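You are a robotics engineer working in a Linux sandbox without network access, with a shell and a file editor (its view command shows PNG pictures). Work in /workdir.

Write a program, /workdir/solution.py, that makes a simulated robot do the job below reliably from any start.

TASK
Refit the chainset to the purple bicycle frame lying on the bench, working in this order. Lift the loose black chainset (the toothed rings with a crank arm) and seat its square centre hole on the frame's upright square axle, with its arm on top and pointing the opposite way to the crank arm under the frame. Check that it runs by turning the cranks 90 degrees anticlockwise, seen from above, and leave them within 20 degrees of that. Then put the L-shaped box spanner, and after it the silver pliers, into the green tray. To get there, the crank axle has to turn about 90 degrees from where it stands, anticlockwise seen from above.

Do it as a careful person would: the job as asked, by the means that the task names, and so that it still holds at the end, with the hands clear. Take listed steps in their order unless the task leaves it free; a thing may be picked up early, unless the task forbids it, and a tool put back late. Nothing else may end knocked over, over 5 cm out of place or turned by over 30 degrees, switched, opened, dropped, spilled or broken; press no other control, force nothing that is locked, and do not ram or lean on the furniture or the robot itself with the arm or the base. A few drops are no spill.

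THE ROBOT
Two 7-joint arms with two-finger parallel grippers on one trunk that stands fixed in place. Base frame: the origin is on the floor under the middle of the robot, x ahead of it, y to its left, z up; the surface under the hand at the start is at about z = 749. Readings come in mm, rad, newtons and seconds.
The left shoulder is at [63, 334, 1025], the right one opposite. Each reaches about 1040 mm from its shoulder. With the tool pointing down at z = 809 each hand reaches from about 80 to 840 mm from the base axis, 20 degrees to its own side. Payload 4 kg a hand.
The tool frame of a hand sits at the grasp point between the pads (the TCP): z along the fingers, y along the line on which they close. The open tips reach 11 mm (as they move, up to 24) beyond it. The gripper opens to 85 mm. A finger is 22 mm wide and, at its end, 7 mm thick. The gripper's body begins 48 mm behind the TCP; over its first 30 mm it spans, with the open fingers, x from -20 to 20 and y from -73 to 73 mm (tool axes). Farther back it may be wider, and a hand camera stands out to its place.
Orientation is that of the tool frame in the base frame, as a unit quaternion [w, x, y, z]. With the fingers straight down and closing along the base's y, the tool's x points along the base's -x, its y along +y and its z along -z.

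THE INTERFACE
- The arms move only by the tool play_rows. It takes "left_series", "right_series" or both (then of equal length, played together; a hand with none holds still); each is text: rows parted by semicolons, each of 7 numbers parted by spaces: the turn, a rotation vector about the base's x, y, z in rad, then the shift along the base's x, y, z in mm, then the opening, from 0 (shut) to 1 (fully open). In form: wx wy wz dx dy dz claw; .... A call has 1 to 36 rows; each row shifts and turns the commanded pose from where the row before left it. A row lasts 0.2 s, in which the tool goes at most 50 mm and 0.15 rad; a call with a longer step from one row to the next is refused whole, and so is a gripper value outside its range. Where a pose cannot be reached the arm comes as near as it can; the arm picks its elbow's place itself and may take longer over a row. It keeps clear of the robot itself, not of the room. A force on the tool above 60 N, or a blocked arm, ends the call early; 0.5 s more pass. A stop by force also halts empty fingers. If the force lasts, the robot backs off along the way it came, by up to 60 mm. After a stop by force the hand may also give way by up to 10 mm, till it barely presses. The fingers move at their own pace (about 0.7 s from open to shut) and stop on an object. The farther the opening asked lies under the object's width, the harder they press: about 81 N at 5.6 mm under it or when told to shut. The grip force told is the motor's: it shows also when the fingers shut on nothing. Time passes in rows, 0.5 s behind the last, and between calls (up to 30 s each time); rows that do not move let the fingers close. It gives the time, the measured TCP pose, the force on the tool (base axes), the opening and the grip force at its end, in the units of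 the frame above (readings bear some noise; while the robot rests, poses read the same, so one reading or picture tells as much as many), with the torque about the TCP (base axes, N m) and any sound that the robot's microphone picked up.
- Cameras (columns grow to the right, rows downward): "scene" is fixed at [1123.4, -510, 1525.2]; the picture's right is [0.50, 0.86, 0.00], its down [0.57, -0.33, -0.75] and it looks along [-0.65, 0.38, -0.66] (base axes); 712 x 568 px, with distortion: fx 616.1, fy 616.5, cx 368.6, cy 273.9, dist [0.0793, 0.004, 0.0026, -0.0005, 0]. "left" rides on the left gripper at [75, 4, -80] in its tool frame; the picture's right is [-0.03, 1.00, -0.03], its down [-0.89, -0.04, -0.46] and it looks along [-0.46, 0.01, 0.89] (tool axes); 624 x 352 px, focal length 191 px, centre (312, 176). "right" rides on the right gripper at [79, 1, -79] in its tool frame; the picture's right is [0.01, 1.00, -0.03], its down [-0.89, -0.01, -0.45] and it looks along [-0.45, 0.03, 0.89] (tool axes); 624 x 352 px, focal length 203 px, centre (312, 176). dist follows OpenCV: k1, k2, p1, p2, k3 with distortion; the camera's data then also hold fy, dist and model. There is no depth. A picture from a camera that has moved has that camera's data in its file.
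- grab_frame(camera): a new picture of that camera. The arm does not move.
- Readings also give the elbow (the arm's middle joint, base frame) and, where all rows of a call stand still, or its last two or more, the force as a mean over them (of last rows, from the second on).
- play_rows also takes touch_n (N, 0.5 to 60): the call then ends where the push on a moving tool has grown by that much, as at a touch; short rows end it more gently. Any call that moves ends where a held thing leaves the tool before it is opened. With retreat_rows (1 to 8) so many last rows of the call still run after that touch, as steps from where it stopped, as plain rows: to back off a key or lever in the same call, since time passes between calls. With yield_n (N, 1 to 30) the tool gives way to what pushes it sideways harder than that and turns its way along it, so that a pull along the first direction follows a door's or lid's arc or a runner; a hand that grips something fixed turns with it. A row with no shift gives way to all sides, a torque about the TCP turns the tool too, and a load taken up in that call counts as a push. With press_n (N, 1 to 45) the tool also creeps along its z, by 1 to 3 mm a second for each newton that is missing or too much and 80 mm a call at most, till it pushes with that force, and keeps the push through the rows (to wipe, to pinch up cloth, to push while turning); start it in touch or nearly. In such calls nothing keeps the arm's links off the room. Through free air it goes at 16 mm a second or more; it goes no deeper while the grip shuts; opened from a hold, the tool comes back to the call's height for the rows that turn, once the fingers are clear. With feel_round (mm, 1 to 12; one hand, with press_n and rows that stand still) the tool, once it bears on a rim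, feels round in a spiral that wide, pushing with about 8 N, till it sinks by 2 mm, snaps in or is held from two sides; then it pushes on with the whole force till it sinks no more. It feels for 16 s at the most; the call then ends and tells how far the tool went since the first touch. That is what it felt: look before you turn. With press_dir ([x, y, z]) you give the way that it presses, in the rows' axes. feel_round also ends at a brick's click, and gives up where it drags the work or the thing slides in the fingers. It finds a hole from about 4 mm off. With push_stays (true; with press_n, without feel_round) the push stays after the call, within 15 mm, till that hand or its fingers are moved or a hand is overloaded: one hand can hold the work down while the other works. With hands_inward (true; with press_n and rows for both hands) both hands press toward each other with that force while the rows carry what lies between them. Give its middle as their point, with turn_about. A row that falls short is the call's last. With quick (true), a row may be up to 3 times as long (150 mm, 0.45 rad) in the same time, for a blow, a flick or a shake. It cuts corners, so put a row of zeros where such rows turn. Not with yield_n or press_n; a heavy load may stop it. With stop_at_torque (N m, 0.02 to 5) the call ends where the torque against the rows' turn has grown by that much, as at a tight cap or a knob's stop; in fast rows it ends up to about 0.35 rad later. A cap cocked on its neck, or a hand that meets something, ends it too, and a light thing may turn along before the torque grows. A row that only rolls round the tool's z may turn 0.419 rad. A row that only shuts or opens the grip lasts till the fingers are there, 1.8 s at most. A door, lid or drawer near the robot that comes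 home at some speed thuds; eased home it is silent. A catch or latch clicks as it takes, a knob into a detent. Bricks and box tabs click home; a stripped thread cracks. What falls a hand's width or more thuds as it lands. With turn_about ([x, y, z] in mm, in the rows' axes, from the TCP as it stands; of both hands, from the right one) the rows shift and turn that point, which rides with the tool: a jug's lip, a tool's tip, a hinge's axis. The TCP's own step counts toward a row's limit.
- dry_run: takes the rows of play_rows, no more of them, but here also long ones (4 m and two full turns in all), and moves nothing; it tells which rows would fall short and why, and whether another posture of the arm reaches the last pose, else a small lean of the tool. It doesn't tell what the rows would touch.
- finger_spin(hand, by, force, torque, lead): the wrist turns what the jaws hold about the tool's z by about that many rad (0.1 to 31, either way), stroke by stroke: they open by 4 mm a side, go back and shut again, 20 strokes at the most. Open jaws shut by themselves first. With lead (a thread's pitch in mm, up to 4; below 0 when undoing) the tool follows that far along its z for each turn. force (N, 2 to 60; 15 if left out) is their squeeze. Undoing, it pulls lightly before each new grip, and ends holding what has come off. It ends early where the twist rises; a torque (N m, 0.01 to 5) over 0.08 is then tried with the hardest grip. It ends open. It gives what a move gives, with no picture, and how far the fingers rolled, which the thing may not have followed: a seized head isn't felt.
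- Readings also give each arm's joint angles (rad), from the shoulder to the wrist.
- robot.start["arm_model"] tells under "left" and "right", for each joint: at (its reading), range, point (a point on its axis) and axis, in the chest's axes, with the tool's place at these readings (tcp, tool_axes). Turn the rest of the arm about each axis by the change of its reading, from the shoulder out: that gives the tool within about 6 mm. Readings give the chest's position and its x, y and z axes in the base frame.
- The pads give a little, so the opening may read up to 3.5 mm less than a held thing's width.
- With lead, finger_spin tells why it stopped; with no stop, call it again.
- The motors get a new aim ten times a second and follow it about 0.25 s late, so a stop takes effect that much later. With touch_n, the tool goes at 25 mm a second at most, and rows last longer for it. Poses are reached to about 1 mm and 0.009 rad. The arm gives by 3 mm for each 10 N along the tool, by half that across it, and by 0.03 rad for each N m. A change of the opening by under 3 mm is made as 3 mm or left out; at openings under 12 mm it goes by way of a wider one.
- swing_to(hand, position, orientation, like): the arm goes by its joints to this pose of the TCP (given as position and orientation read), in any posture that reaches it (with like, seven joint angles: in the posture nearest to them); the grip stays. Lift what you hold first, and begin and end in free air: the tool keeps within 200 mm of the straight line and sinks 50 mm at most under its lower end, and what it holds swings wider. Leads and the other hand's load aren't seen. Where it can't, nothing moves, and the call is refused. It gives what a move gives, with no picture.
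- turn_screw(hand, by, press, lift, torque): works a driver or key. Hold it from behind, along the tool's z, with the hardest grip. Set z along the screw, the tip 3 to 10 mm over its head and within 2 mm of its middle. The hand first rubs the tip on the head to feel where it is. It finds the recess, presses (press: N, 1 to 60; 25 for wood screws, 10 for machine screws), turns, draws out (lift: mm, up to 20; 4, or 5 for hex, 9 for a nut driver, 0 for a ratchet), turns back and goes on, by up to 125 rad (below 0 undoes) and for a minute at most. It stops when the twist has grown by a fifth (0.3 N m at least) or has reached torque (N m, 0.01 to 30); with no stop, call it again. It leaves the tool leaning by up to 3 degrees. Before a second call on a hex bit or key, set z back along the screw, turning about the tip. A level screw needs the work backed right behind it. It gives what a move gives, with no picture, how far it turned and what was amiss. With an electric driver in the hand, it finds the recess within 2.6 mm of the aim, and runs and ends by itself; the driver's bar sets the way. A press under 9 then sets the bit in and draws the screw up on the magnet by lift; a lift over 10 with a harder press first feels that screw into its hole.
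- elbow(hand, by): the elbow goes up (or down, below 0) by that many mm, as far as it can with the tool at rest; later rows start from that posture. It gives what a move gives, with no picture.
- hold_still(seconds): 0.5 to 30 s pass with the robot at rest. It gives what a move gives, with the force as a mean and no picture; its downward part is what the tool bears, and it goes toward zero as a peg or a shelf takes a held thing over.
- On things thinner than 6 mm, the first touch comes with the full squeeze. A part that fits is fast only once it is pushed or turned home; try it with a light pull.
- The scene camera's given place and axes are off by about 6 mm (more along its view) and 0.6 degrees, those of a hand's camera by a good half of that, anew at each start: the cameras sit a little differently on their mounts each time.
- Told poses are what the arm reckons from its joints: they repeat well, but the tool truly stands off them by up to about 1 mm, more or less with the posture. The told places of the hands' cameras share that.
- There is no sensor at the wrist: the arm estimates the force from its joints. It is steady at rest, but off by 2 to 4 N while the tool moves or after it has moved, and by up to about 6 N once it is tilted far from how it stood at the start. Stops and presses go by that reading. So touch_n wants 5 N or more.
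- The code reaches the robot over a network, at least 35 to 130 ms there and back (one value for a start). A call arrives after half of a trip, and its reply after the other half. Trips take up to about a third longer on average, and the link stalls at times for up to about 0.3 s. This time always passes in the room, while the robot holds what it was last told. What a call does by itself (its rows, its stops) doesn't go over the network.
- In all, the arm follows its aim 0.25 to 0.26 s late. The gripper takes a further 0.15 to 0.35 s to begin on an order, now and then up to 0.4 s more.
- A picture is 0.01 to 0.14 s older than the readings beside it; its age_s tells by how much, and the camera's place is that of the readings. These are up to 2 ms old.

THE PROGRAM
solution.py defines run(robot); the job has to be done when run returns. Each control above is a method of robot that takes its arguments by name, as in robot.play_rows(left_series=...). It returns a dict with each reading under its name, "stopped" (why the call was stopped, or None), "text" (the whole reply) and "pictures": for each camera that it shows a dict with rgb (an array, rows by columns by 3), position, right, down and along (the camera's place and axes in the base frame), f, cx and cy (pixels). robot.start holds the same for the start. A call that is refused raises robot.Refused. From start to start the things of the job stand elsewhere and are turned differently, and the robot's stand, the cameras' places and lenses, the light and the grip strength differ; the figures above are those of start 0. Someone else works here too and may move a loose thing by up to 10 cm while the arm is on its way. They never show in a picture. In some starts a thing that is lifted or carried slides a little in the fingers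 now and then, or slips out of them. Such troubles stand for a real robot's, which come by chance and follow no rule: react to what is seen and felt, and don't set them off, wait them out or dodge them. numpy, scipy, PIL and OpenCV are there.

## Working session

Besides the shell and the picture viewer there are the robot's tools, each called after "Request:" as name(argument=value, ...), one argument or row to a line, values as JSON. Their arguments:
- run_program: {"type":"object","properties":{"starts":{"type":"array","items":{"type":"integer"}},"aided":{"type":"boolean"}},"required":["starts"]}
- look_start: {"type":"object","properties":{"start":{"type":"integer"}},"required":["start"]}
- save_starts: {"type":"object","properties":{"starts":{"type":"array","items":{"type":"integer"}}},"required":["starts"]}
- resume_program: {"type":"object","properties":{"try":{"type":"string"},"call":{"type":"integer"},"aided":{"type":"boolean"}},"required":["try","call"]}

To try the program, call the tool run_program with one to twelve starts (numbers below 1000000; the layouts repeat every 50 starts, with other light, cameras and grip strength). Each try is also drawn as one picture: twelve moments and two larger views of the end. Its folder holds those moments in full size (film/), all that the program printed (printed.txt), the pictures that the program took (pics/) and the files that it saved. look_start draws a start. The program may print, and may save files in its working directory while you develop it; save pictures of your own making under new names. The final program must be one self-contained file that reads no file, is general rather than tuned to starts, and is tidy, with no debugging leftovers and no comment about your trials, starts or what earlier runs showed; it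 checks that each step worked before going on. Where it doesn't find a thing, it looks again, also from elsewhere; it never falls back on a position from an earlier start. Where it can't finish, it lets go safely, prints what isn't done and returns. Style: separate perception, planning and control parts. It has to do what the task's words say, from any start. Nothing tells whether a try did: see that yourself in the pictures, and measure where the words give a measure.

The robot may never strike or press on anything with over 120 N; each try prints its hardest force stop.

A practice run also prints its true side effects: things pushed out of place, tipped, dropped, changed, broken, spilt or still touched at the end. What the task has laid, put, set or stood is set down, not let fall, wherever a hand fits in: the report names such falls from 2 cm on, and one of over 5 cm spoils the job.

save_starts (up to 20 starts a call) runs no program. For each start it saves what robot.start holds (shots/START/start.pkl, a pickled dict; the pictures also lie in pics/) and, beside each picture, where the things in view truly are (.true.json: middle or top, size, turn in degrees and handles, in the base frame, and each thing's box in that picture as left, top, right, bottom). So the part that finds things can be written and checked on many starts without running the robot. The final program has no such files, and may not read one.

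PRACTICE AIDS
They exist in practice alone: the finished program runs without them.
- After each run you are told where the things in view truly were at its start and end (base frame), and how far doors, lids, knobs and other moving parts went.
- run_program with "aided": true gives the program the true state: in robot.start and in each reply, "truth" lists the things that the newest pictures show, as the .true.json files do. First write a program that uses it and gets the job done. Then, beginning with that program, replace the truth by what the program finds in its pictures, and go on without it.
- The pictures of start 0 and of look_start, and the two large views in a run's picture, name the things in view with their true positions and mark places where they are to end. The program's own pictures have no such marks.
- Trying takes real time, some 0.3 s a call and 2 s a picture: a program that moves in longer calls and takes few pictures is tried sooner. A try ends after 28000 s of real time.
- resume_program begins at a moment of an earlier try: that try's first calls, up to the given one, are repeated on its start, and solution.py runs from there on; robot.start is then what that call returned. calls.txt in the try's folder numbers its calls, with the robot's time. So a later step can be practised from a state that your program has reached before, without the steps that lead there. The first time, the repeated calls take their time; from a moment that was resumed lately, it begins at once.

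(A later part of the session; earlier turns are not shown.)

```bash
cd /workdir && ls && ls src runs && cat src/a_geometry.py src/b_shapes.py
```

```text
base.py
dimfit.py
e1.py
e2.py
e3.py
e4.py
e5.py
geo.py
inhand.py
mont.py
off.py
pics
runs
shots
solution.py
src
start0
sv.py
t1.py
tt.py
v
runs:
003_start0
004_start0
005_start0
006_start0
007_start0

src:
a_geometry.py
b_shapes.py
c_perception.py
"""Refit a chainset to a bicycle frame, give the cranks a quarter turn and put two tools away.

The parts of this file: geometry, shapes, perception, planning, control and the job itself.
Lengths are in mm and angles in degrees, in the robot's base frame unless said otherwise.
"""
import itertools
from collections import namedtuple

import cv2
import numpy as np
from scipy.ndimage import map_coordinates
from scipy.spatial.transform import Rotation

# ======================================================================================
# Geometry
# ======================================================================================

UP = np.array([0.0, 0.0, 1.0])


def wrap(angle):
    return (angle + 180.0) % 360.0 - 180.0


def direction(angle):
    return np.array([np.cos(np.radians(angle)), np.sin(np.radians(angle)), 0.0])


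def bearing(vector):
    return float(np.degrees(np.arctan2(vector[1], vector[0])))


def rotation(vector):
    """The matrix of a rotation vector given in rad."""
    return Rotation.from_rotvec(vector).as_matrix()


def about_z(angle):
    c, s, _ = direction(angle)
    return np.array([[c, -s, 0.0], [s, c, 0.0], [0.0, 0.0, 1.0]])


def tool_axes(heading, tilt=0.0):
    """Fingers down with the camera's side toward `heading`, leaning that way by `tilt`."""
    c, s, _ = direction(tilt)
    return about_z(heading) @ np.array([[c, 0.0, s], [0.0, -1.0, 0.0], [s, 0.0, -c]])


class Pose:
    """A place and a set of axes."""

    def __init__(self, position, axes=None):
        self.p = np.array(position, float)
        self.R = np.eye(3) if axes is None else axes

    def __matmul__(self, other):
        return Pose(self.p + self.R @ other.p, self.R @ other.R)

    def inverse(self):
        return Pose(-self.R.T @ self.p, self.R.T)

    def apply(self, points):
        return np.asarray(points, float) @ self.R.T + self.p

    def shifted(self, shift):
        return Pose(self.p + shift, self.R)

    def at_height(self, z):
        return Pose([self.p[0], self.p[1], z], self.R)

    def turn_to(self, other):
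        """The rotation vector, in rad, that takes these axes to the other's."""
        return Rotation.from_matrix(other.R @ self.R.T).as_rotvec()

    def is_near(self, other, distance, angle):
        return (np.linalg.norm(other.p - self.p) <= distance
                and np.degrees(np.linalg.norm(self.turn_to(other))) <= angle)

    @property
    def yaw(self):
        return bearing(self.R[:, 0])

    @property
    def slope(self):
        return float(np.degrees(np.arccos(np.clip(abs(self.R[2, 2]), 0.0, 1.0))))


# ======================================================================================
# Shapes: what the things look like from above, each in its own frame
# ======================================================================================

# A stretch of outline: points, and normals that point to the side where `channel` is higher.
# An edge that is not `signed` may have either side brighter, as on polished steel.
Edge = namedtuple("Edge", "points normals channel signed")
Shape = namedtuple("Shape", "parts reach")


def circle(radius, z, angles, centre=(0.0, 0.0)):
    normals = np.array([direction(a) for a in angles])
    return normals * radius + [centre[0], centre[1], z], normals


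def line(corners, spacing):
    """Even samples along a polyline of (x, y, z, ...) rows, with normals to its right."""
    corners = np.array(corners, float)
    steps = np.diff(corners[:, :2], axis=0)
    marks = np.r_[0.0, np.cumsum(np.linalg.norm(steps, axis=1))]
    count = max(1, round(marks[-1] / spacing))
    along = (np.arange(count) + 0.5) * marks[-1] / count
    samples = np.stack([np.interp(along, marks, column) for column in corners.T], axis=1)
    normals = [direction(bearing(steps[k - 1]) - 90.0) for k in np.searchsorted(marks, along)]
    return samples, np.array(normals)


def joined(*outlines):
    return tuple(np.vstack(arrays) for arrays in zip(*outlines))


def tube(spine, spacing):
    """Both sides of a tube whose spine is a list of (x, y, z, radius)."""
    samples, normals = line(spine, spacing)
    return joined(*[(samples[:, :3] + side * normals * samples[:, 3:], side * normals)
                    for side in (1, -1)])


def rectangle(half_x, half_y, z, corner, spacing):
    sides = []
    for angle, out, half in zip((0, 90, 180, 270), (half_x, half_y) * 2, (half_y, half_x) * 2):
        side = line([(out, corner - half, z), (out, half - corner, z)], spacing)
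        sides.append([array @ about_z(angle).T for array in side])
    return joined(*sides)


def mirrored(outline):
    return tuple(array * [1, -1, 1] for array in outline)


def darker(outline):
    return Edge(outline[0], outline[1], "light", True)


def richer(outline, channel):
    return Edge(outline[0], -outline[1], channel, True)


def either(outline):
    return Edge(outline[0], outline[1], "light", False)


def shape(**parts):
    reach = max(np.linalg.norm(edge.points[:, :2], axis=1).max() for edge in parts.values())
    return Shape(parts, reach)


# The frame, from the middle of the axle's top. The x axis points away from the bench's edge.
AXLE_HEIGHT = 190.0
FRAME_TUBES = {
    "down": [(30, -9, -77, 18), (125, -48, -77, 28), (400, -167, -77, 28)],
    "link": [(20, 18, -80, 15), (176, 145, -80, 15)],
    "seat": [(288, -80, -77, 21), (312, 50, -77, 22), (300, 180, -77, 20)],
    "upper_stay": [(30, 68, -60, 11), (-5, 125, -58, 12), (-31, 200, -55, 12), (-83, 385, -55, 10)],
}
FRAME_EXTRAS = [
    [(30, 68, -110, 12), (-25, 170, -140, 12), (-70, 300, -165, 12), (-108, 430, -180, 14)],
    [(176, 145, -62, 12), (-85, 445, -55, 14), (-140, 496, -42, 22), (-208, 532, -50, 28)],
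    [(-150, 490, -42, 22), (-200, 495, -45, 26), (-204, 452, -62, 26)],
    [(-7, 337, -39, 6), (-30, 490, -35, 6), (-100, 545, -35, 6), (-172, 528, -37, 14)],
    [(0, 0, -170, 24), (0, 0, -20, 24)],
]
FRAME = shape(**{name: richer(tube(spine, 14), "purple") for name, spine in FRAME_TUBES.items()})

# The axle's square end, and the crank under the frame with x along its arm.
AXLE = shape(bore=darker(rectangle(4.0, 4.0, 0, 0.8, 0.9)),
             rim=richer(rectangle(5.75, 5.75, 0, 1.2, 1.3), "light"),
             cup=either(circle(22.5, -35.1, range(0, 360, 12))))
LOWER_CRANK = shape(arm=darker(tube([(60, 0, -151, 13), (146, 0, -149, 10.5)], 5)),
                    eye=either(circle(15.0, -145, range(-130, 131, 20), (163, 0))))

# The chainset, from the middle of the hub's top, with x along its arm.
HUB_DEPTH = 33.0
RING_FACE_DEPTH = 9.0
RING_RADIUS = 101.3
CRANK_ARM = [(60, 0, 0, 15), (128, 0, 8, 12.6), (156, 0, 10, 11.5)]
CRANK_LENGTH = 170.0
STUD_ANGLES = (59.2, 131.2, 203.2, 275.2)


def studs(pitch_radius, z, radius):
    return joined(*[circle(radius, z, range(0, 360, 45), pitch_radius * direction(angle))
                    for angle in STUD_ANGLES])


GAP_ANGLES = [a for a in range(20, 335, 4) if min(abs(a - s) for s in STUD_ANGLES) > 6]
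CHAINSET_OUTLINE = shape(guard=darker(circle(RING_RADIUS, -11.0, range(16, 345, 4))),
                         gap=richer(circle(92.4, -15.6, GAP_ANGLES), "light"),
                         arm=darker(joined(tube(CRANK_ARM, 4),
                                           circle(15.0, 12, range(-110, 111, 20), (CRANK_LENGTH, 0)))))
CHAINSET = shape(guard=CHAINSET_OUTLINE.parts["guard"],
                 gap=CHAINSET_OUTLINE.parts["gap"],
                 hole=darker(rectangle(6.13, 6.13, 0, 1.2, 1.0)),
                 rivets=richer(studs(48.1, -11.2, 2.28), "light"),
                 bolts=richer(studs(87.2, -7.15, 3.57), "light"))

# The tray and the tools, from the surface that they lie on, with x along them.
TRAY_HALF = np.array([170.0, 85.0])
TRAY_HEIGHT = 40.0
TRAY_FLOOR = 3.0
TRAY = shape(rim=richer(rectangle(*TRAY_HALF, TRAY_HEIGHT - 2, 12, 7), "green"))

PLIERS_HANDLE = tube([(-126, 16.4, 5, 4.5), (-110, 18.2, 5, 4.5), (-92, 17.9, 5, 4.5),
                      (-72, 13.8, 5, 4.5), (-50, 7.5, 5, 4.5)], 6)
PLIERS_NECK = line([(-13, 5, 5), (-31, 7, 5), (-50, 12, 5)], 5)
PLIERS_JAW = line([(62, 6.5, 8), (58, 9.5, 8), (46.5, 14.3, 8), (31, 17.6, 8), (16, 16.9, 8),
                   (2, 12.2, 8), (-5, 11, 8), (-10, 6.5, 8)], 4)
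PLIERS_HEAD = joined(PLIERS_JAW, mirrored(PLIERS_JAW))
PLIERS = shape(left=either(joined(PLIERS_HANDLE, PLIERS_NECK)),
               right=either(mirrored(joined(PLIERS_HANDLE, PLIERS_NECK))),
               head=either(PLIERS_HEAD),
               steel=richer(PLIERS_HEAD, "cool"))

SPANNER_OUTLINES = {
    "shaft": tube([(-62, 0, 12, 9.5), (82, 0, 12, 9.3)], 7),
    "socket": joined(tube([(88, 0, 12, 11.5), (116, 0, 12, 11.5)], 6),
                     line([(118, -9, 12), (118, 9, 12)], 4)),
    "leg": joined(tube([(-83, 20, 14, 13), (-84, 49, 14, 14)], 4),
                  line([(-74, 51, 14), (-94, 51, 14)], 4),
                  circle(27.5, 12, range(190, 270, 12), (-66, 18))),
}
SPANNER = shape(**{name: either(o) for name, o in SPANNER_OUTLINES.items()})
SPANNER_FLIPPED = shape(**{name: either(mirrored(o)) for name, o in SPANNER_OUTLINES.items()})


def fingertip_reach(opening):
    """How far the fingertips stand beyond the TCP; they swing forward as they close."""
    return np.sqrt(57.15 ** 2 - (opening / 2 - 5.3) ** 2) - 33.15


def gripper_blocks(opening):
    """Convex blocks, as corner points in the tool frame, that cover the gripper."""
    half, tip = opening / 2, fingertip_reach(opening)
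    sections = [[(14, half - 2, half + 12, tip + 2), (14, half - 2, half + 14, tip - 42)],
                [(16, half - 2, half + 20, tip - 40), (21, half - 6, half + 32, tip - 66)],
                [(21, half - 6, half + 32, tip - 64), (21, 0, 70, -100)],
                [(34, 0, 40, -62), (38, 0, 42, -90)]]
    return [np.array([(sx * x, side * y, z) for x, inner, outer, z in block
                      for sx in (1, -1) for y in (inner, outer)])
            for block in sections for side in (1, -1)]
```

```bash
cd /workdir && cat src/c_perception.py off.py t1.py tt.py mont.py sv.py
```

```text
# ======================================================================================
# Perception
# ======================================================================================

Sighting = namedtuple("Sighting", "pose score shape")
SLIDE = (0, 1, 5)
SLIDE_AND_RISE = (0, 1, 2, 5)
ALL_WAYS = (0, 1, 2, 3, 4, 5)


def ramp(values, low, high):
    return np.clip((values - low) / (high - low), 0.0, 1.0)


def colour_channels(rgb):
    """Brightness and hues, scaled so that a clear edge is a step of about 1 or more."""
    rgb = np.asarray(rgb, np.float32)
    red, green, blue = cv2.split(cv2.GaussianBlur(rgb, (0, 0), 0.8))
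    total = red + green + blue + 30.0
    return {"light": np.sqrt(cv2.GaussianBlur(rgb.mean(axis=2), (0, 0), 0.6) + 4.0),
            "purple": 3.0 * ramp((blue - green) / total, 0.02, 0.09),
            "green": 3.0 * ramp((green - red) / total, 0.04, 0.11),
            "cool": 20.0 * (blue - (red + green) / 2) / total}


class View:
    """One picture with its camera's geometry and a mask of what is not hidden in it."""

    def __init__(self, picture, correction=(0.0, 0.0, 0.0)):
        self.origin = np.array(picture["position"], float) + correction
        self.axes = np.array([picture["right"], picture["down"], picture["along"]], float)
        self.focal = np.array([picture["f"], picture.get("fy", picture["f"])], float)
        self.centre = np.array([picture["cx"], picture["cy"]], float)
        self.distortion = picture.get("dist")
        self.channels = colour_channels(picture["rgb"])
        self.clear = np.zeros(self.channels["light"].shape, np.uint8)
        self.clear[2:-2, 2:-2] = 1

    def project(self, points):
        local = (np.asarray(points, float) - self.origin) @ self.axes.T
        flat = local[..., :2] / np.maximum(local[..., 2:], 1.0)
        if self.distortion is not None:
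            k1, k2, p1, p2 = self.distortion[:4]
            x, y = flat[..., :1], flat[..., 1:]
            r2 = x * x + y * y
            flat = flat * (1 + k1 * r2 + k2 * r2 ** 2 + 2 * (p1 * y + p2 * x)) + r2 * [p2, p1]
        return np.clip(flat * self.focal + self.centre, -1e4, 1e4)

    def hide(self, blocks):
        """Mask out what lies behind these convex blocks."""
        for corners in blocks:
            corners = corners[(corners - self.origin) @ self.axes[2] > 5.0]
            if len(corners) > 2:
                hull = cv2.convexHull(np.round(self.project(corners)).astype(np.int32))
                cv2.fillConvexPoly(self.clear, hull, 0)

    def sample(self, channel, pixels, order=1):
        return map_coordinates(self.channels[channel], [pixels[..., 1], pixels[..., 0]],
                               order=order, mode="nearest")

    def shows(self, pixels):
        return map_coordinates(self.clear, [pixels[..., 1], pixels[..., 0]], order=0) > 0

    def trace(self, edge, pose):
        """Where an edge falls in the picture, and its unit normals there."""
        points, normals = pose.apply(edge.points), edge.normals @ pose.R.T
        pixels = self.project(points)
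        along = self.project(points + np.cross(pose.R[:, 2], normals)) - pixels
        across = along[:, ::-1] * [1, -1] / (np.linalg.norm(along, axis=1, keepdims=True) + 1e-9)
        outward = ((self.project(points + normals) - pixels) * across).sum(axis=1, keepdims=True)
        return pixels, np.where(outward < 0, -across, across)


def edge_directions(gradient, signed, softness):
    """Gradients (complex) cut to about unit length; unsigned ones have their angle doubled."""
    size = np.abs(gradient) + 1e-9
    return (gradient / size) ** (1 if signed else 2) * size / np.hypot(size, softness)


def edge_field(views, grid, channel, signed):
    """Edge directions on a flat grid of points, averaged over the views that show them."""
    total, count = 0.0, 0.0
    for view in views:
        pixels = view.project(grid)
        plan = cv2.GaussianBlur(view.sample(channel, pixels), (0, 0), 0.8)
        shown = cv2.erode(view.shows(pixels).astype(np.uint8), np.ones((3, 3), np.uint8))
        along_x, along_y = np.gradient(plan)
        total = total + shown * edge_directions(along_x + 1j * along_y, signed, 0.15)
        count = count + shown
    return (total / np.maximum(count, 1.0)).astype(np.complex64)


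def scan(views, model, plane, half_size, step, yaws, count=1):
    """The poses in a patch of a plane at which the model's outline fits the views best."""
    margin = int(model.reach / step) + 2
    cells = [2 * int(half / step) + 1 for half in half_size]
    xs, ys = [(np.arange(n + 2 * margin) - n // 2 - margin) * step for n in cells]
    grid = np.stack(np.meshgrid(xs, ys, [0.0], indexing="ij"), axis=-1)[:, :, 0]
    fields, responses = {}, {}

    def response(edge, z, angle):
        layer = (edge.channel, edge.signed, 4 * step * round(z / (4 * step)))
        sector = round(angle * (1 if edge.signed else 2) / 22.5) % 16
        if layer not in fields:
            fields[layer] = edge_field(views, plane.apply(grid + layer[2] * UP), *layer[:2])
        if (layer, sector) not in responses:
            c, s, _ = 100 * direction(22.5 * sector)
            responses[layer, sector] = (c * fields[layer].real + s * fields[layer].imag).astype(np.int8)
        return responses[layer, sector]

    best, best_yaw = np.full(cells, -np.inf), np.zeros(cells)
    for yaw in yaws:
        score = np.zeros(cells, np.int16)
        for edge in model.parts.values():
            offsets = np.round(edge.points @ about_z(yaw).T / step).astype(int) + margin
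            angles = np.degrees(np.arctan2(edge.normals[:, 1], edge.normals[:, 0])) + yaw
            for (i, j, _), z, angle in zip(offsets.tolist(), edge.points[:, 2].tolist(), angles.tolist()):
                score += response(edge, z, angle)[i:i + cells[0], j:j + cells[1]]
        best_yaw[score > best] = yaw
        best = np.maximum(best, score)

    poses = []
    for _ in range(count):
        i, j = np.unravel_index(best.argmax(), best.shape)
        poses.append(plane @ Pose([xs[i + margin], ys[j + margin], 0.0], about_z(best_yaw[i, j])))
        best[max(i - 15, 0):i + 16, max(j - 15, 0):j + 16] = -np.inf
    return poses


def edge_offsets(view, edge, pixels, normals, reach):
    """For each outline point: how many pixels away the picture's edge lies, and its weight."""
    steps = np.arange(-reach - 0.5, reach + 0.6, 0.25)
    profile = view.sample(edge.channel, pixels[:, None] + normals[:, None] * steps[:, None], order=2)
    slope, steps = profile[:, 4:] - profile[:, :-4], steps[2:-2]
    slope = slope if edge.signed else np.abs(slope)
    peak = (slope * (1 - 0.4 * (steps / (reach + 1)) ** 2)).argmax(axis=1)
    near = np.abs(np.arange(len(steps)) - peak[:, None]) <= 3
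    peak = np.where(near, slope, -np.inf).argmax(axis=1)
    inside = (peak > 0) & (peak < len(steps) - 1)
    peak = np.clip(peak, 1, len(steps) - 2)
    before, top, after = (slope[np.arange(len(peak)), peak + k] for k in (-1, 0, 1))
    fine = np.clip(0.5 * (before - after) / np.minimum(before - 2 * top + after, -1e-6), -1, 1)
    offsets = steps[peak] + 0.25 * fine
    shown = view.shows(pixels) & view.shows(pixels + normals * offsets[:, None])
    return offsets, ramp(top, 0.08, 0.4) * inside * shown


def refine(views, model, pose, freedoms, reaches):
    """Move the pose until the outline lies on the edges, looking ever fewer pixels aside."""
    freedoms = list(freedoms)
    units = np.array([1.0, 1.0, 1.0] + [1.0 / model.reach] * 3)
    for reach in reaches:
        slopes, offsets, weights = [], [], []
        for view, edge in itertools.product(views, model.parts.values()):
            pixels, normals = view.trace(edge, pose)
            offset, weight = edge_offsets(view, edge, pixels, normals, reach)
            points = pose.apply(edge.points)
            moved = [view.project(points + twist[:3] + np.cross(twist[3:], points - pose.p))
                     for twist in np.diag(units)[freedoms]]
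            slopes.append(((np.array(moved) - pixels) * normals).sum(axis=2).T)
            offsets.append(offset)
            weights.append(weight)
        slopes, offsets, weights = np.vstack(slopes), np.hstack(offsets), np.hstack(weights)
        change = np.zeros(len(freedoms))
        for tolerance in reach * np.array([0.6, 0.4, 0.25, 0.18, 0.18]):
            trust = weights / (1 + ((offsets - slopes @ change) / tolerance) ** 2)
            normal = slopes.T @ (slopes * trust[:, None]) + 0.02 * np.eye(len(freedoms))
            change = np.linalg.solve(normal, slopes.T @ (trust * offsets))
        twist = np.zeros(6)
        twist[freedoms] = change * units[freedoms]
        pose = Pose(pose.p + twist[:3], rotation(twist[3:]) @ pose.R)
    return pose


def part_scores(views, model, pose):
    """For each part of the model, how well the views bear it out: 0 not at all, 1 fully."""
    scores = {}
    for name, edge in model.parts.items():
        total, shown_count = 0.0, 0.0
        for view in views:
            pixels, normals = view.trace(edge, pose)
            spots = pixels + normals * np.array([-0.6, 0.0, 0.6])[:, None, None]
            across, along = [view.sample(edge.channel, spots + way) - view.sample(edge.channel, spots - way)
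                             for way in (normals, normals[:, ::-1] * [1, -1])]
            match = edge_directions(across + 1j * along, edge.signed, 0.3).real.max(axis=0)
            shown = view.shows(pixels)
            total += match[shown].sum()
            shown_count += shown.sum()
        scores[name] = total / max(shown_count, 0.45 * len(edge.points))
    return scores


def judge(views, model, pose):
    """A sighting scores well only if every part of the model is borne out."""
    scores = list(part_scores(views, model, pose).values())
    return Sighting(pose, 0.6 * np.mean(scores) + 0.4 * min(scores), model)


def best_of(sightings):
    return max(sightings, key=lambda sighting: sighting.score)


def locate(views, model, plane, half_size, step, yaws, freedoms, count=3):
    poses = scan(views, model, plane, half_size, step, yaws, count)
    return best_of(judge(views, model, refine(views, model, pose, freedoms, (4, 3, 2, 2)))
                   for pose in poses)


import sys,time,pickle,glob
src=''.join(open(f).read() for f in sorted(glob.glob('/workdir/src/[a-f]_*.py')))
exec(src)
from tt import truth
from mont import mont
np.set_printoptions(precision=1,suppress=True,linewidth=180)
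def qR(q): return Rotation.from_quat([q[1],q[2],q[3],q[0]]).as_matrix()
def mkview(p,read,cam):
    v=View(p);v.rgb=p['rgb']
    if cam!='scene':
        T=Pose(read[cam+'_position'],qR(read[cam+'_orientation']))
        v.hide([T.apply(b) for b in gripper_blocks(read[cam+'_opening'])])
    return v
def startviews(s):
    d=pickle.load(open(f'shots/{s}/start.pkl','rb'))
    return {c:mkview(p,d,c) for c,p in d['pictures'].items()}
def draw(v,items,sc=1.5,gamma=.75):
    im=(255*(v.rgb[...,::-1]/255.)**gamma).astype(np.uint8);im[v.clear==0,2]=90
    im=cv2.resize(im,None,fx=sc,fy=sc,interpolation=cv2.INTER_CUBIC)
    for m,pose in items:
        for e in m.parts.values():
            for u in v.project(pose.apply(e.points)): cv2.circle(im,tuple(np.round((u+.5)*sc-.5).astype(int).tolist()),1 if sc>1.2 else 0,(0,255,255),-1)
    return im
from off import *
for s in range(int(sys.argv[1]),int(sys.argv[2])):
    V=startviews(s);T=truth(s);b=T['tool tray']['foot_top_z'][0];t0=time.time()
    out=[]
    p=locate([V['right']],PLIERS,Pose([500,-330,b]),(280,400),2,range(0,360,4),SLIDE,4)
    t=T['pliers'];tp=np.array(t['centre'])+31*direction(t['yaw']+90)
    out.append(('pl',p.pose.p[:2]-tp[:2],round(wrap(p.pose.yaw-t['yaw']-85)),round(p.score,2)))
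    p=locate([V['right']],SPANNER,Pose([500,-330,b]),(280,400),2,range(0,360,4),SLIDE,4)
    t=T['box spanner'];tp=Pose(t['centre'],about_z(t['yaw'])).apply([-9,-19,0])
    out.append(('sp',p.pose.p[:2]-tp[:2],round(wrap(p.pose.yaw-t['yaw'])),round(p.score,2)))
    p=locate([V['right']],SPANNER_FLIPPED,Pose([500,-330,b]),(280,400),2,range(0,360,4),SLIDE,4)
    out.append(('flip',round(p.score,2)))
    p=locate([V['left']],TRAY,Pose([500,280,b]),(250,380),3,range(0,180,3),SLIDE,1)
    t=T['tool tray']
    out.append(('tray',p.pose.p[:2]-t['centre'][:2],round(wrap(2*(p.pose.yaw-t['yaw']))/2),round(p.score,2)))
    p=locate([V['scene']],FRAME,Pose([690,100,749+190]),(150,250),4,range(-30,31,2),SLIDE,1)
    t=T['crank axle']
    out.append(('fr',p.pose.p[:2]-t['pivot'][:2],round(p.pose.yaw-(bearing(np.array(t['handles'][0])-t['pivot'])+90-t['now'])),round(p.score,2)))
    print(s,' | '.join(' '.join(map(str,o)) for o in out),round(time.time()-t0,1),flush=True)
import json,pickle,glob
import numpy as np
def truth(s):
    T={}
    for c in ('scene','right','left'):
        for t in json.load(open(f'shots/{s}/pics/000_{c}.true.json'))['things']:
            T.setdefault(t['name'],t)
    return T
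if __name__=='__main__':
  for s in range(40):
    T=truth(s)
    d=pickle.load(open(f'shots/{s}/start.pkl','rb'))
    print(s, d['left_position'],d['right_position'],d['chest position'], d['pictures']['scene']['position'], d['pictures']['scene']['rgb'].shape, d['pictures']['scene']['f'],d['pictures']['right']['f'],d['pictures']['left']['f'])
    for n,t in T.items():
        print('    ',n,{k:v for k,v in t.items() if k not in('name','box','moves','axis','shut_open')})
import sys,cv2,numpy as np
def mont(files,out,cols=3,scale=1.0,labels=None):
    ims=[cv2.imread(f) if isinstance(f,str) else f for f in files]
    ims=[cv2.resize(i,None,fx=scale,fy=scale,interpolation=cv2.INTER_CUBIC if scale>1 else cv2.INTER_AREA) for i in ims]
    h=max(i.shape[0] for i in ims);w=max(i.shape[1] for i in ims)
    rows=(len(ims)+cols-1)//cols
    M=np.zeros((rows*h,cols*w,3),np.uint8)
    for k,i in enumerate(ims):
        M[k//cols*h:k//cols*h+i.shape[0],k%cols*w:k%cols*w+i.shape[1]]=i
        if labels: cv2.putText(M,str(labels[k]),(k%cols*w+4,k//cols*h+18),0,0.6,(0,255,255),2)
    cv2.imwrite(out,M)
if __name__=='__main__':
    mont(sys.argv[4:],sys.argv[1],int(sys.argv[2]),float(sys.argv[3]),[f.replace('/pics','')[-24:] for f in sys.argv[4:]])
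import pickle,sys,cv2
from mont import mont
S=pickle.load(open(sys.argv[1]+'/shots.pkl','rb'))
idx=[int(a) for a in sys.argv[5:]] or range(len(S))
mont([S[i]['rgb'][...,::-1].copy() for i in idx],sys.argv[2],int(sys.argv[3]),float(sys.argv[4]),[f"{i} {S[i]['tag']}" for i in idx])
```

```bash
cd /workdir && cat base.py; echo ------; cat e4.py; echo -----; cat e5.py
```

```text
import numpy as np, pickle, time
from scipy.spatial.transform import Rotation as Rot
def quat2R(q): return Rot.from_quat([q[1],q[2],q[3],q[0]]).as_matrix()
def R2quat(R):
    x,y,z,w=Rot.from_matrix(R).as_quat(); return [float(w),float(x),float(y),float(z)]
def toolR(heading,tilt=0.0):
    """tool x points along heading (deg) and up by tilt; z down and toward heading"""
    h=np.radians(heading);t=np.radians(tilt)
    d=np.array([np.cos(h),np.sin(h),0]);up=np.array([0,0,1.])
    x=d*np.cos(t)+up*np.sin(t); z=d*np.sin(t)-up*np.cos(t)
    return np.c_[x,np.cross(z,x),z]
class X:
    def __init__(s,robot):
        s.r=robot;s.last=robot.start;s.claw={'left':1.,'right':1.};s.shots=[]
    def pose(s,h): return np.array(s.last[h+'_position']),quat2R(s.last[h+'_orientation'])
    def rows(s,h,rows,**k):
        txt='; '.join(' '.join('%.5f'%v for v in r) for r in rows)
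        s.last=s.r.play_rows(**{h+'_series':txt},**k); s.show(h); return s.last
    def show(s,h):
        L=s.last
        print('t',L['time_s'],h,L[h+'_position'],L[h+'_orientation'],'F',L[h+'_contact_force'],'T',L[h+'_torque'],'op',L[h+'_opening'],L[h+'_grasp_force'],'q',L[h+'_joint angles'],L['stopped'],list(L.get('pictures',{})))
    def move(s,h,p,R=None,claw=None,step=45,**k):
        p0,R0=s.pose(h)
        if R is None:R=R0
        if claw is not None:s.claw[h]=claw
        w=Rot.from_matrix(R@R0.T).as_rotvec();d=np.array(p)-p0
        n=max(1,int(np.ceil(max(np.linalg.norm(d)/step,np.linalg.norm(w)/0.14))))
        print('move to',np.round(p,1))
        rows=[[*(w/n),*(d/n),s.claw[h]]]*n
        while rows:
            r=s.rows(h,rows[:36],**k);rows=rows[36:]
            if r['stopped']:break
        return r
    def snap(s,cam,tag=''):
        r=s.r.grab_frame(camera=cam)
        p=dict(r['pictures'][cam]);p['tag']=tag;p['cam']=cam
        p['read']={k:v for k,v in s.last.items() if k not in('pictures','truth')}
        p['truth']=r.get('truth')
        s.shots.append(p);return r
    def save(s):
        pickle.dump(s.shots,open('shots.pkl','wb'))
def things(r):
    t=r['truth']
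    if isinstance(t,dict):t=t.get('things',t)
    return {a['name']:a for a in t}
------
D=[101.3,-11,92.4,-15.6,6.125,59.2,48.1,-11.2,2.28,87.2,-7.15,3.57]
MC=cs_model(D)
def ax_model(d):
    A=np.arange(0,360,10.)
    return np.vstack([square(d[0],0,1),square(d[1],0,-1),circle(d[2],d[3],A,-1),circle(d[4],d[5],A,1,(d[6],0)),circle(d[7],d[8],A[(A<130)|(A>230)],1,(d[6],0))])
MA=ax_model([4.05,5.72,22.5,-35.1,6.3,-143.2,162.8,15.6,-145.6])
def run(robot):
    np.set_printoptions(precision=2,suppress=True,linewidth=160)
    x=X(robot)
    def still(h,k=2,**kw): return x.rows(h,[[0]*6+[x.claw[h]]]*k,**kw)
    def pic(tag): x.snap('left',tag);return dict(x.shots[-1])
    x.move('right',[380,-350,1000],toolR(200,0))
    phi=15;tilt=30
    RA=toolR(-90+phi,tilt);ax=np.array([690,84,940.]);V=[]
    for off in ([-60,20,50],[0,20,90],[0,0,40]):
        x.move('left',ax+off,RA);still('left',1);V.append(pic('axle'))
    xa,e,n=fit(V,lambda x:place(MA,np.r_[x[:3],0,0,x[3]]),np.r_[692.1,87.1,935.4,-np.pi/2],(3,2,2,1.5));print('axle',xa,np.degrees(xa[3]),e,n)
    for v in V:
        print(fit([v],lambda x:place(MA[:56],np.r_[x[:2],xa[2],0,0,xa[3]]),xa[:2],(2,1.5)))
    a=np.radians(99.3);hub=np.array([636.3,-205.6,830.])
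    R=toolR(np.degrees(a)+180+phi,tilt)
    g=hub-(R[:,2]*22.6-R[:,0]*11)
    x.move('left',g+[0,0,130],R,claw=0.62)
    x.move('left',g+[0,0,3],R)
    x.move('left',g+[0,0,-25],R,step=2,touch_n=6)
    x.rows('left',[[0,0,0,0,0,2.5,.62]])
    x.claw['left']=0;still('left',2)
    def cs(x0,tag):
        p=pic(tag);c,e,n=fit([p],lambda x:place(MC,x),x0,(8,6,4,3,2,2,1.5));print('chainset',tag,c[:3],np.degrees(c[3:]),'to axle',c[:3]-xa[:3],e,n);return c
    def RR(c):return Rot.from_rotvec([c[3],c[4],0]).as_matrix()@Rot.from_rotvec([0,0,c[5]]).as_matrix()
    c=cs(np.r_[638.75,-202.5,825.7,0,0,a],'shut')
    def delta(c,h):
        p,R=x.pose('left');Q=Rot.from_rotvec([0,0,xa[3]+np.pi]).as_matrix()@RR(c).T
        return xa[:3]+[0,0,h]+Q@(p-c[:3]),Q@R
    P,R=delta(c,60)
    x.rows('left',[[0,0,0,0,0,10,0]]*3+[[0,0,0,0,0,20,0]]*7)
    x.move('left',P,R,step=25);still('left')
    for h,h2 in ((60,42),(42,40)):
        c=cs(np.r_[xa[:3]+[0,0,h],0,0,xa[3]+np.pi],'over');x.move('left',*delta(c,h2));still('left',1)
    c=cs(c,'over')
    for k in range(10):
        p0=x.pose('left')[0]
        r=x.rows('left',[[0,0,0,0,0,-2.5,0]]*2,touch_n=8)
        c[:3]+=x.pose('left')[0]-p0;c=cs(c,'down')
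        if r['stopped']:break
    for f in (15,30,42):
        p0=x.pose('left')[0]
        r=still('left',10,press_n=f,press_dir=[0,0,-1]);print({k:v for k,v in r.items() if not k.startswith(('left_','right_','chest','text'))})
        c[:3]+=x.pose('left')[0]-p0;c=cs(c,'press')
    x.snap('scene')
    p0=x.pose('left')[0]
    w=np.radians(90)/18
    r=x.rows('left',[[0,0,w,0,0,0,0]]*18+[[0]*7]*2,turn_about=list(np.r_[690,84,940]-p0))
    pic('turned');x.snap('scene')
    x.claw['left']=.62;still('left',2)
    x.rows('left',[[0,0,0,0,0,20,.62]]*4);still('left',1)
    c[5]+=np.pi/2;cs(c,'end')
    x.save()
-----
def run(robot):
    x=X(robot);T=things(robot.start)
    def still(h,k=1,**kw): return x.rows(h,[[0]*6+[x.claw[h]]]*k,**kw)
    def look(h,p,hd,t,tag,**k): x.move(h,p,toolR(hd,t),**k);still(h);x.snap(h,tag)
    x.move('right',[480,-330,1150],toolR(90,0))
    look('right',[520,-350,1150],0,0,'R1')
    p=np.array(T['pliers']['centre']);s=np.array(T['box spanner']['centre'])
    for off in ([-60,0,70],[-60,60,70],[-60,-60,70]): look('right',p+off,0,0,'pl')
    x.move('right',s+[0,0,200])
    for off in ([-40,0,70],[-40,60,70],[20,0,70]): look('right',s+off,0,0,'sp')
    x.move('right',[400,-550,1100],toolR(-20,0))
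    look('left',[600,240,1130],-90,27,'L1')
    look('left',[560,-40,1100],-80,27,'L2')
    look('left',[540,300,1150],0,0,'L3')
    for p in ([450,250,1080],[600,250,1080],[600,480,1080],[450,480,1080],[450,620,1060]): look('left',p,0,30,'fr')
    look('left',[400,400,900],0,50,'fr')
    look('left',[450,100,1000],-45,0,'hand',claw=.5);x.snap('scene')
    look('left',[450,100,1000],45,0,'hand',claw=.25);x.snap('scene')
    x.save()
```

View /workdir/start0/pics/000_scene.png

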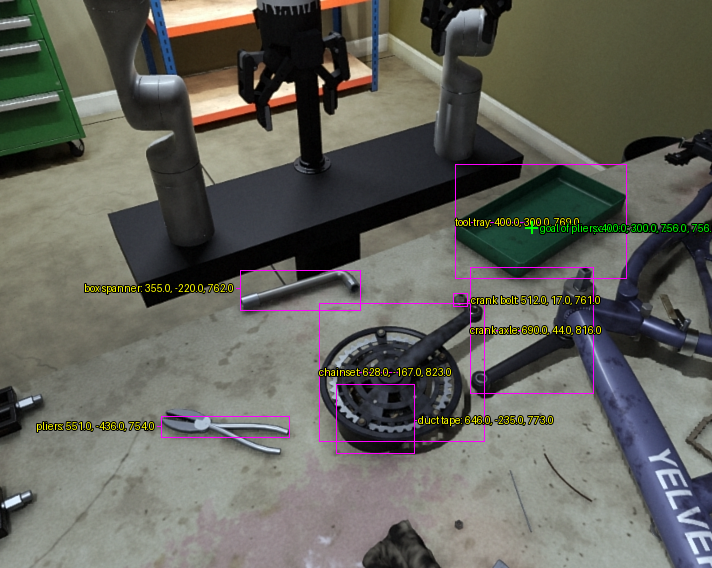

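```bash
cd /workdir && python sv.py runs/007_start0 v/m.png 3 1.0 0 1 2 3 4 5 6 7 8 9 10 11; ls runs/006_start0; cat runs/006_start0/calls.txt | cut -c1-200 | tail -30
```

```text
calls.txt
film
film.png
pics
printed.txt
shots.pkl
solution.py
29 33.7 s play_rows
30 33.8 s grab_frame
31 34.8 s play_rows
32 34.9 s grab_frame
33 36.0 s play_rows
34 36.1 s grab_frame
35 37.1 s play_rows
36 37.2 s grab_frame
37 38.3 s play_rows
38 38.4 s grab_frame
39 39.4 s play_rows
40 39.5 s grab_frame
41 40.6 s play_rows
42 40.7 s grab_frame
43 42.1 s play_rows
44 42.2 s grab_frame
45 44.8 s play_rows
46 44.9 s grab_frame
47 47.6 s play_rows
48 47.7 s grab_frame
49 50.3 s play_rows
50 50.4 s grab_frame
51 50.6 s grab_frame
52 55.2 s play_rows
53 55.3 s grab_frame
54 55.4 s grab_frame
55 58.0 s play_rows
56 60.2 s play_rows
57 61.0 s play_rows
58 61.2 s grab_frame
```

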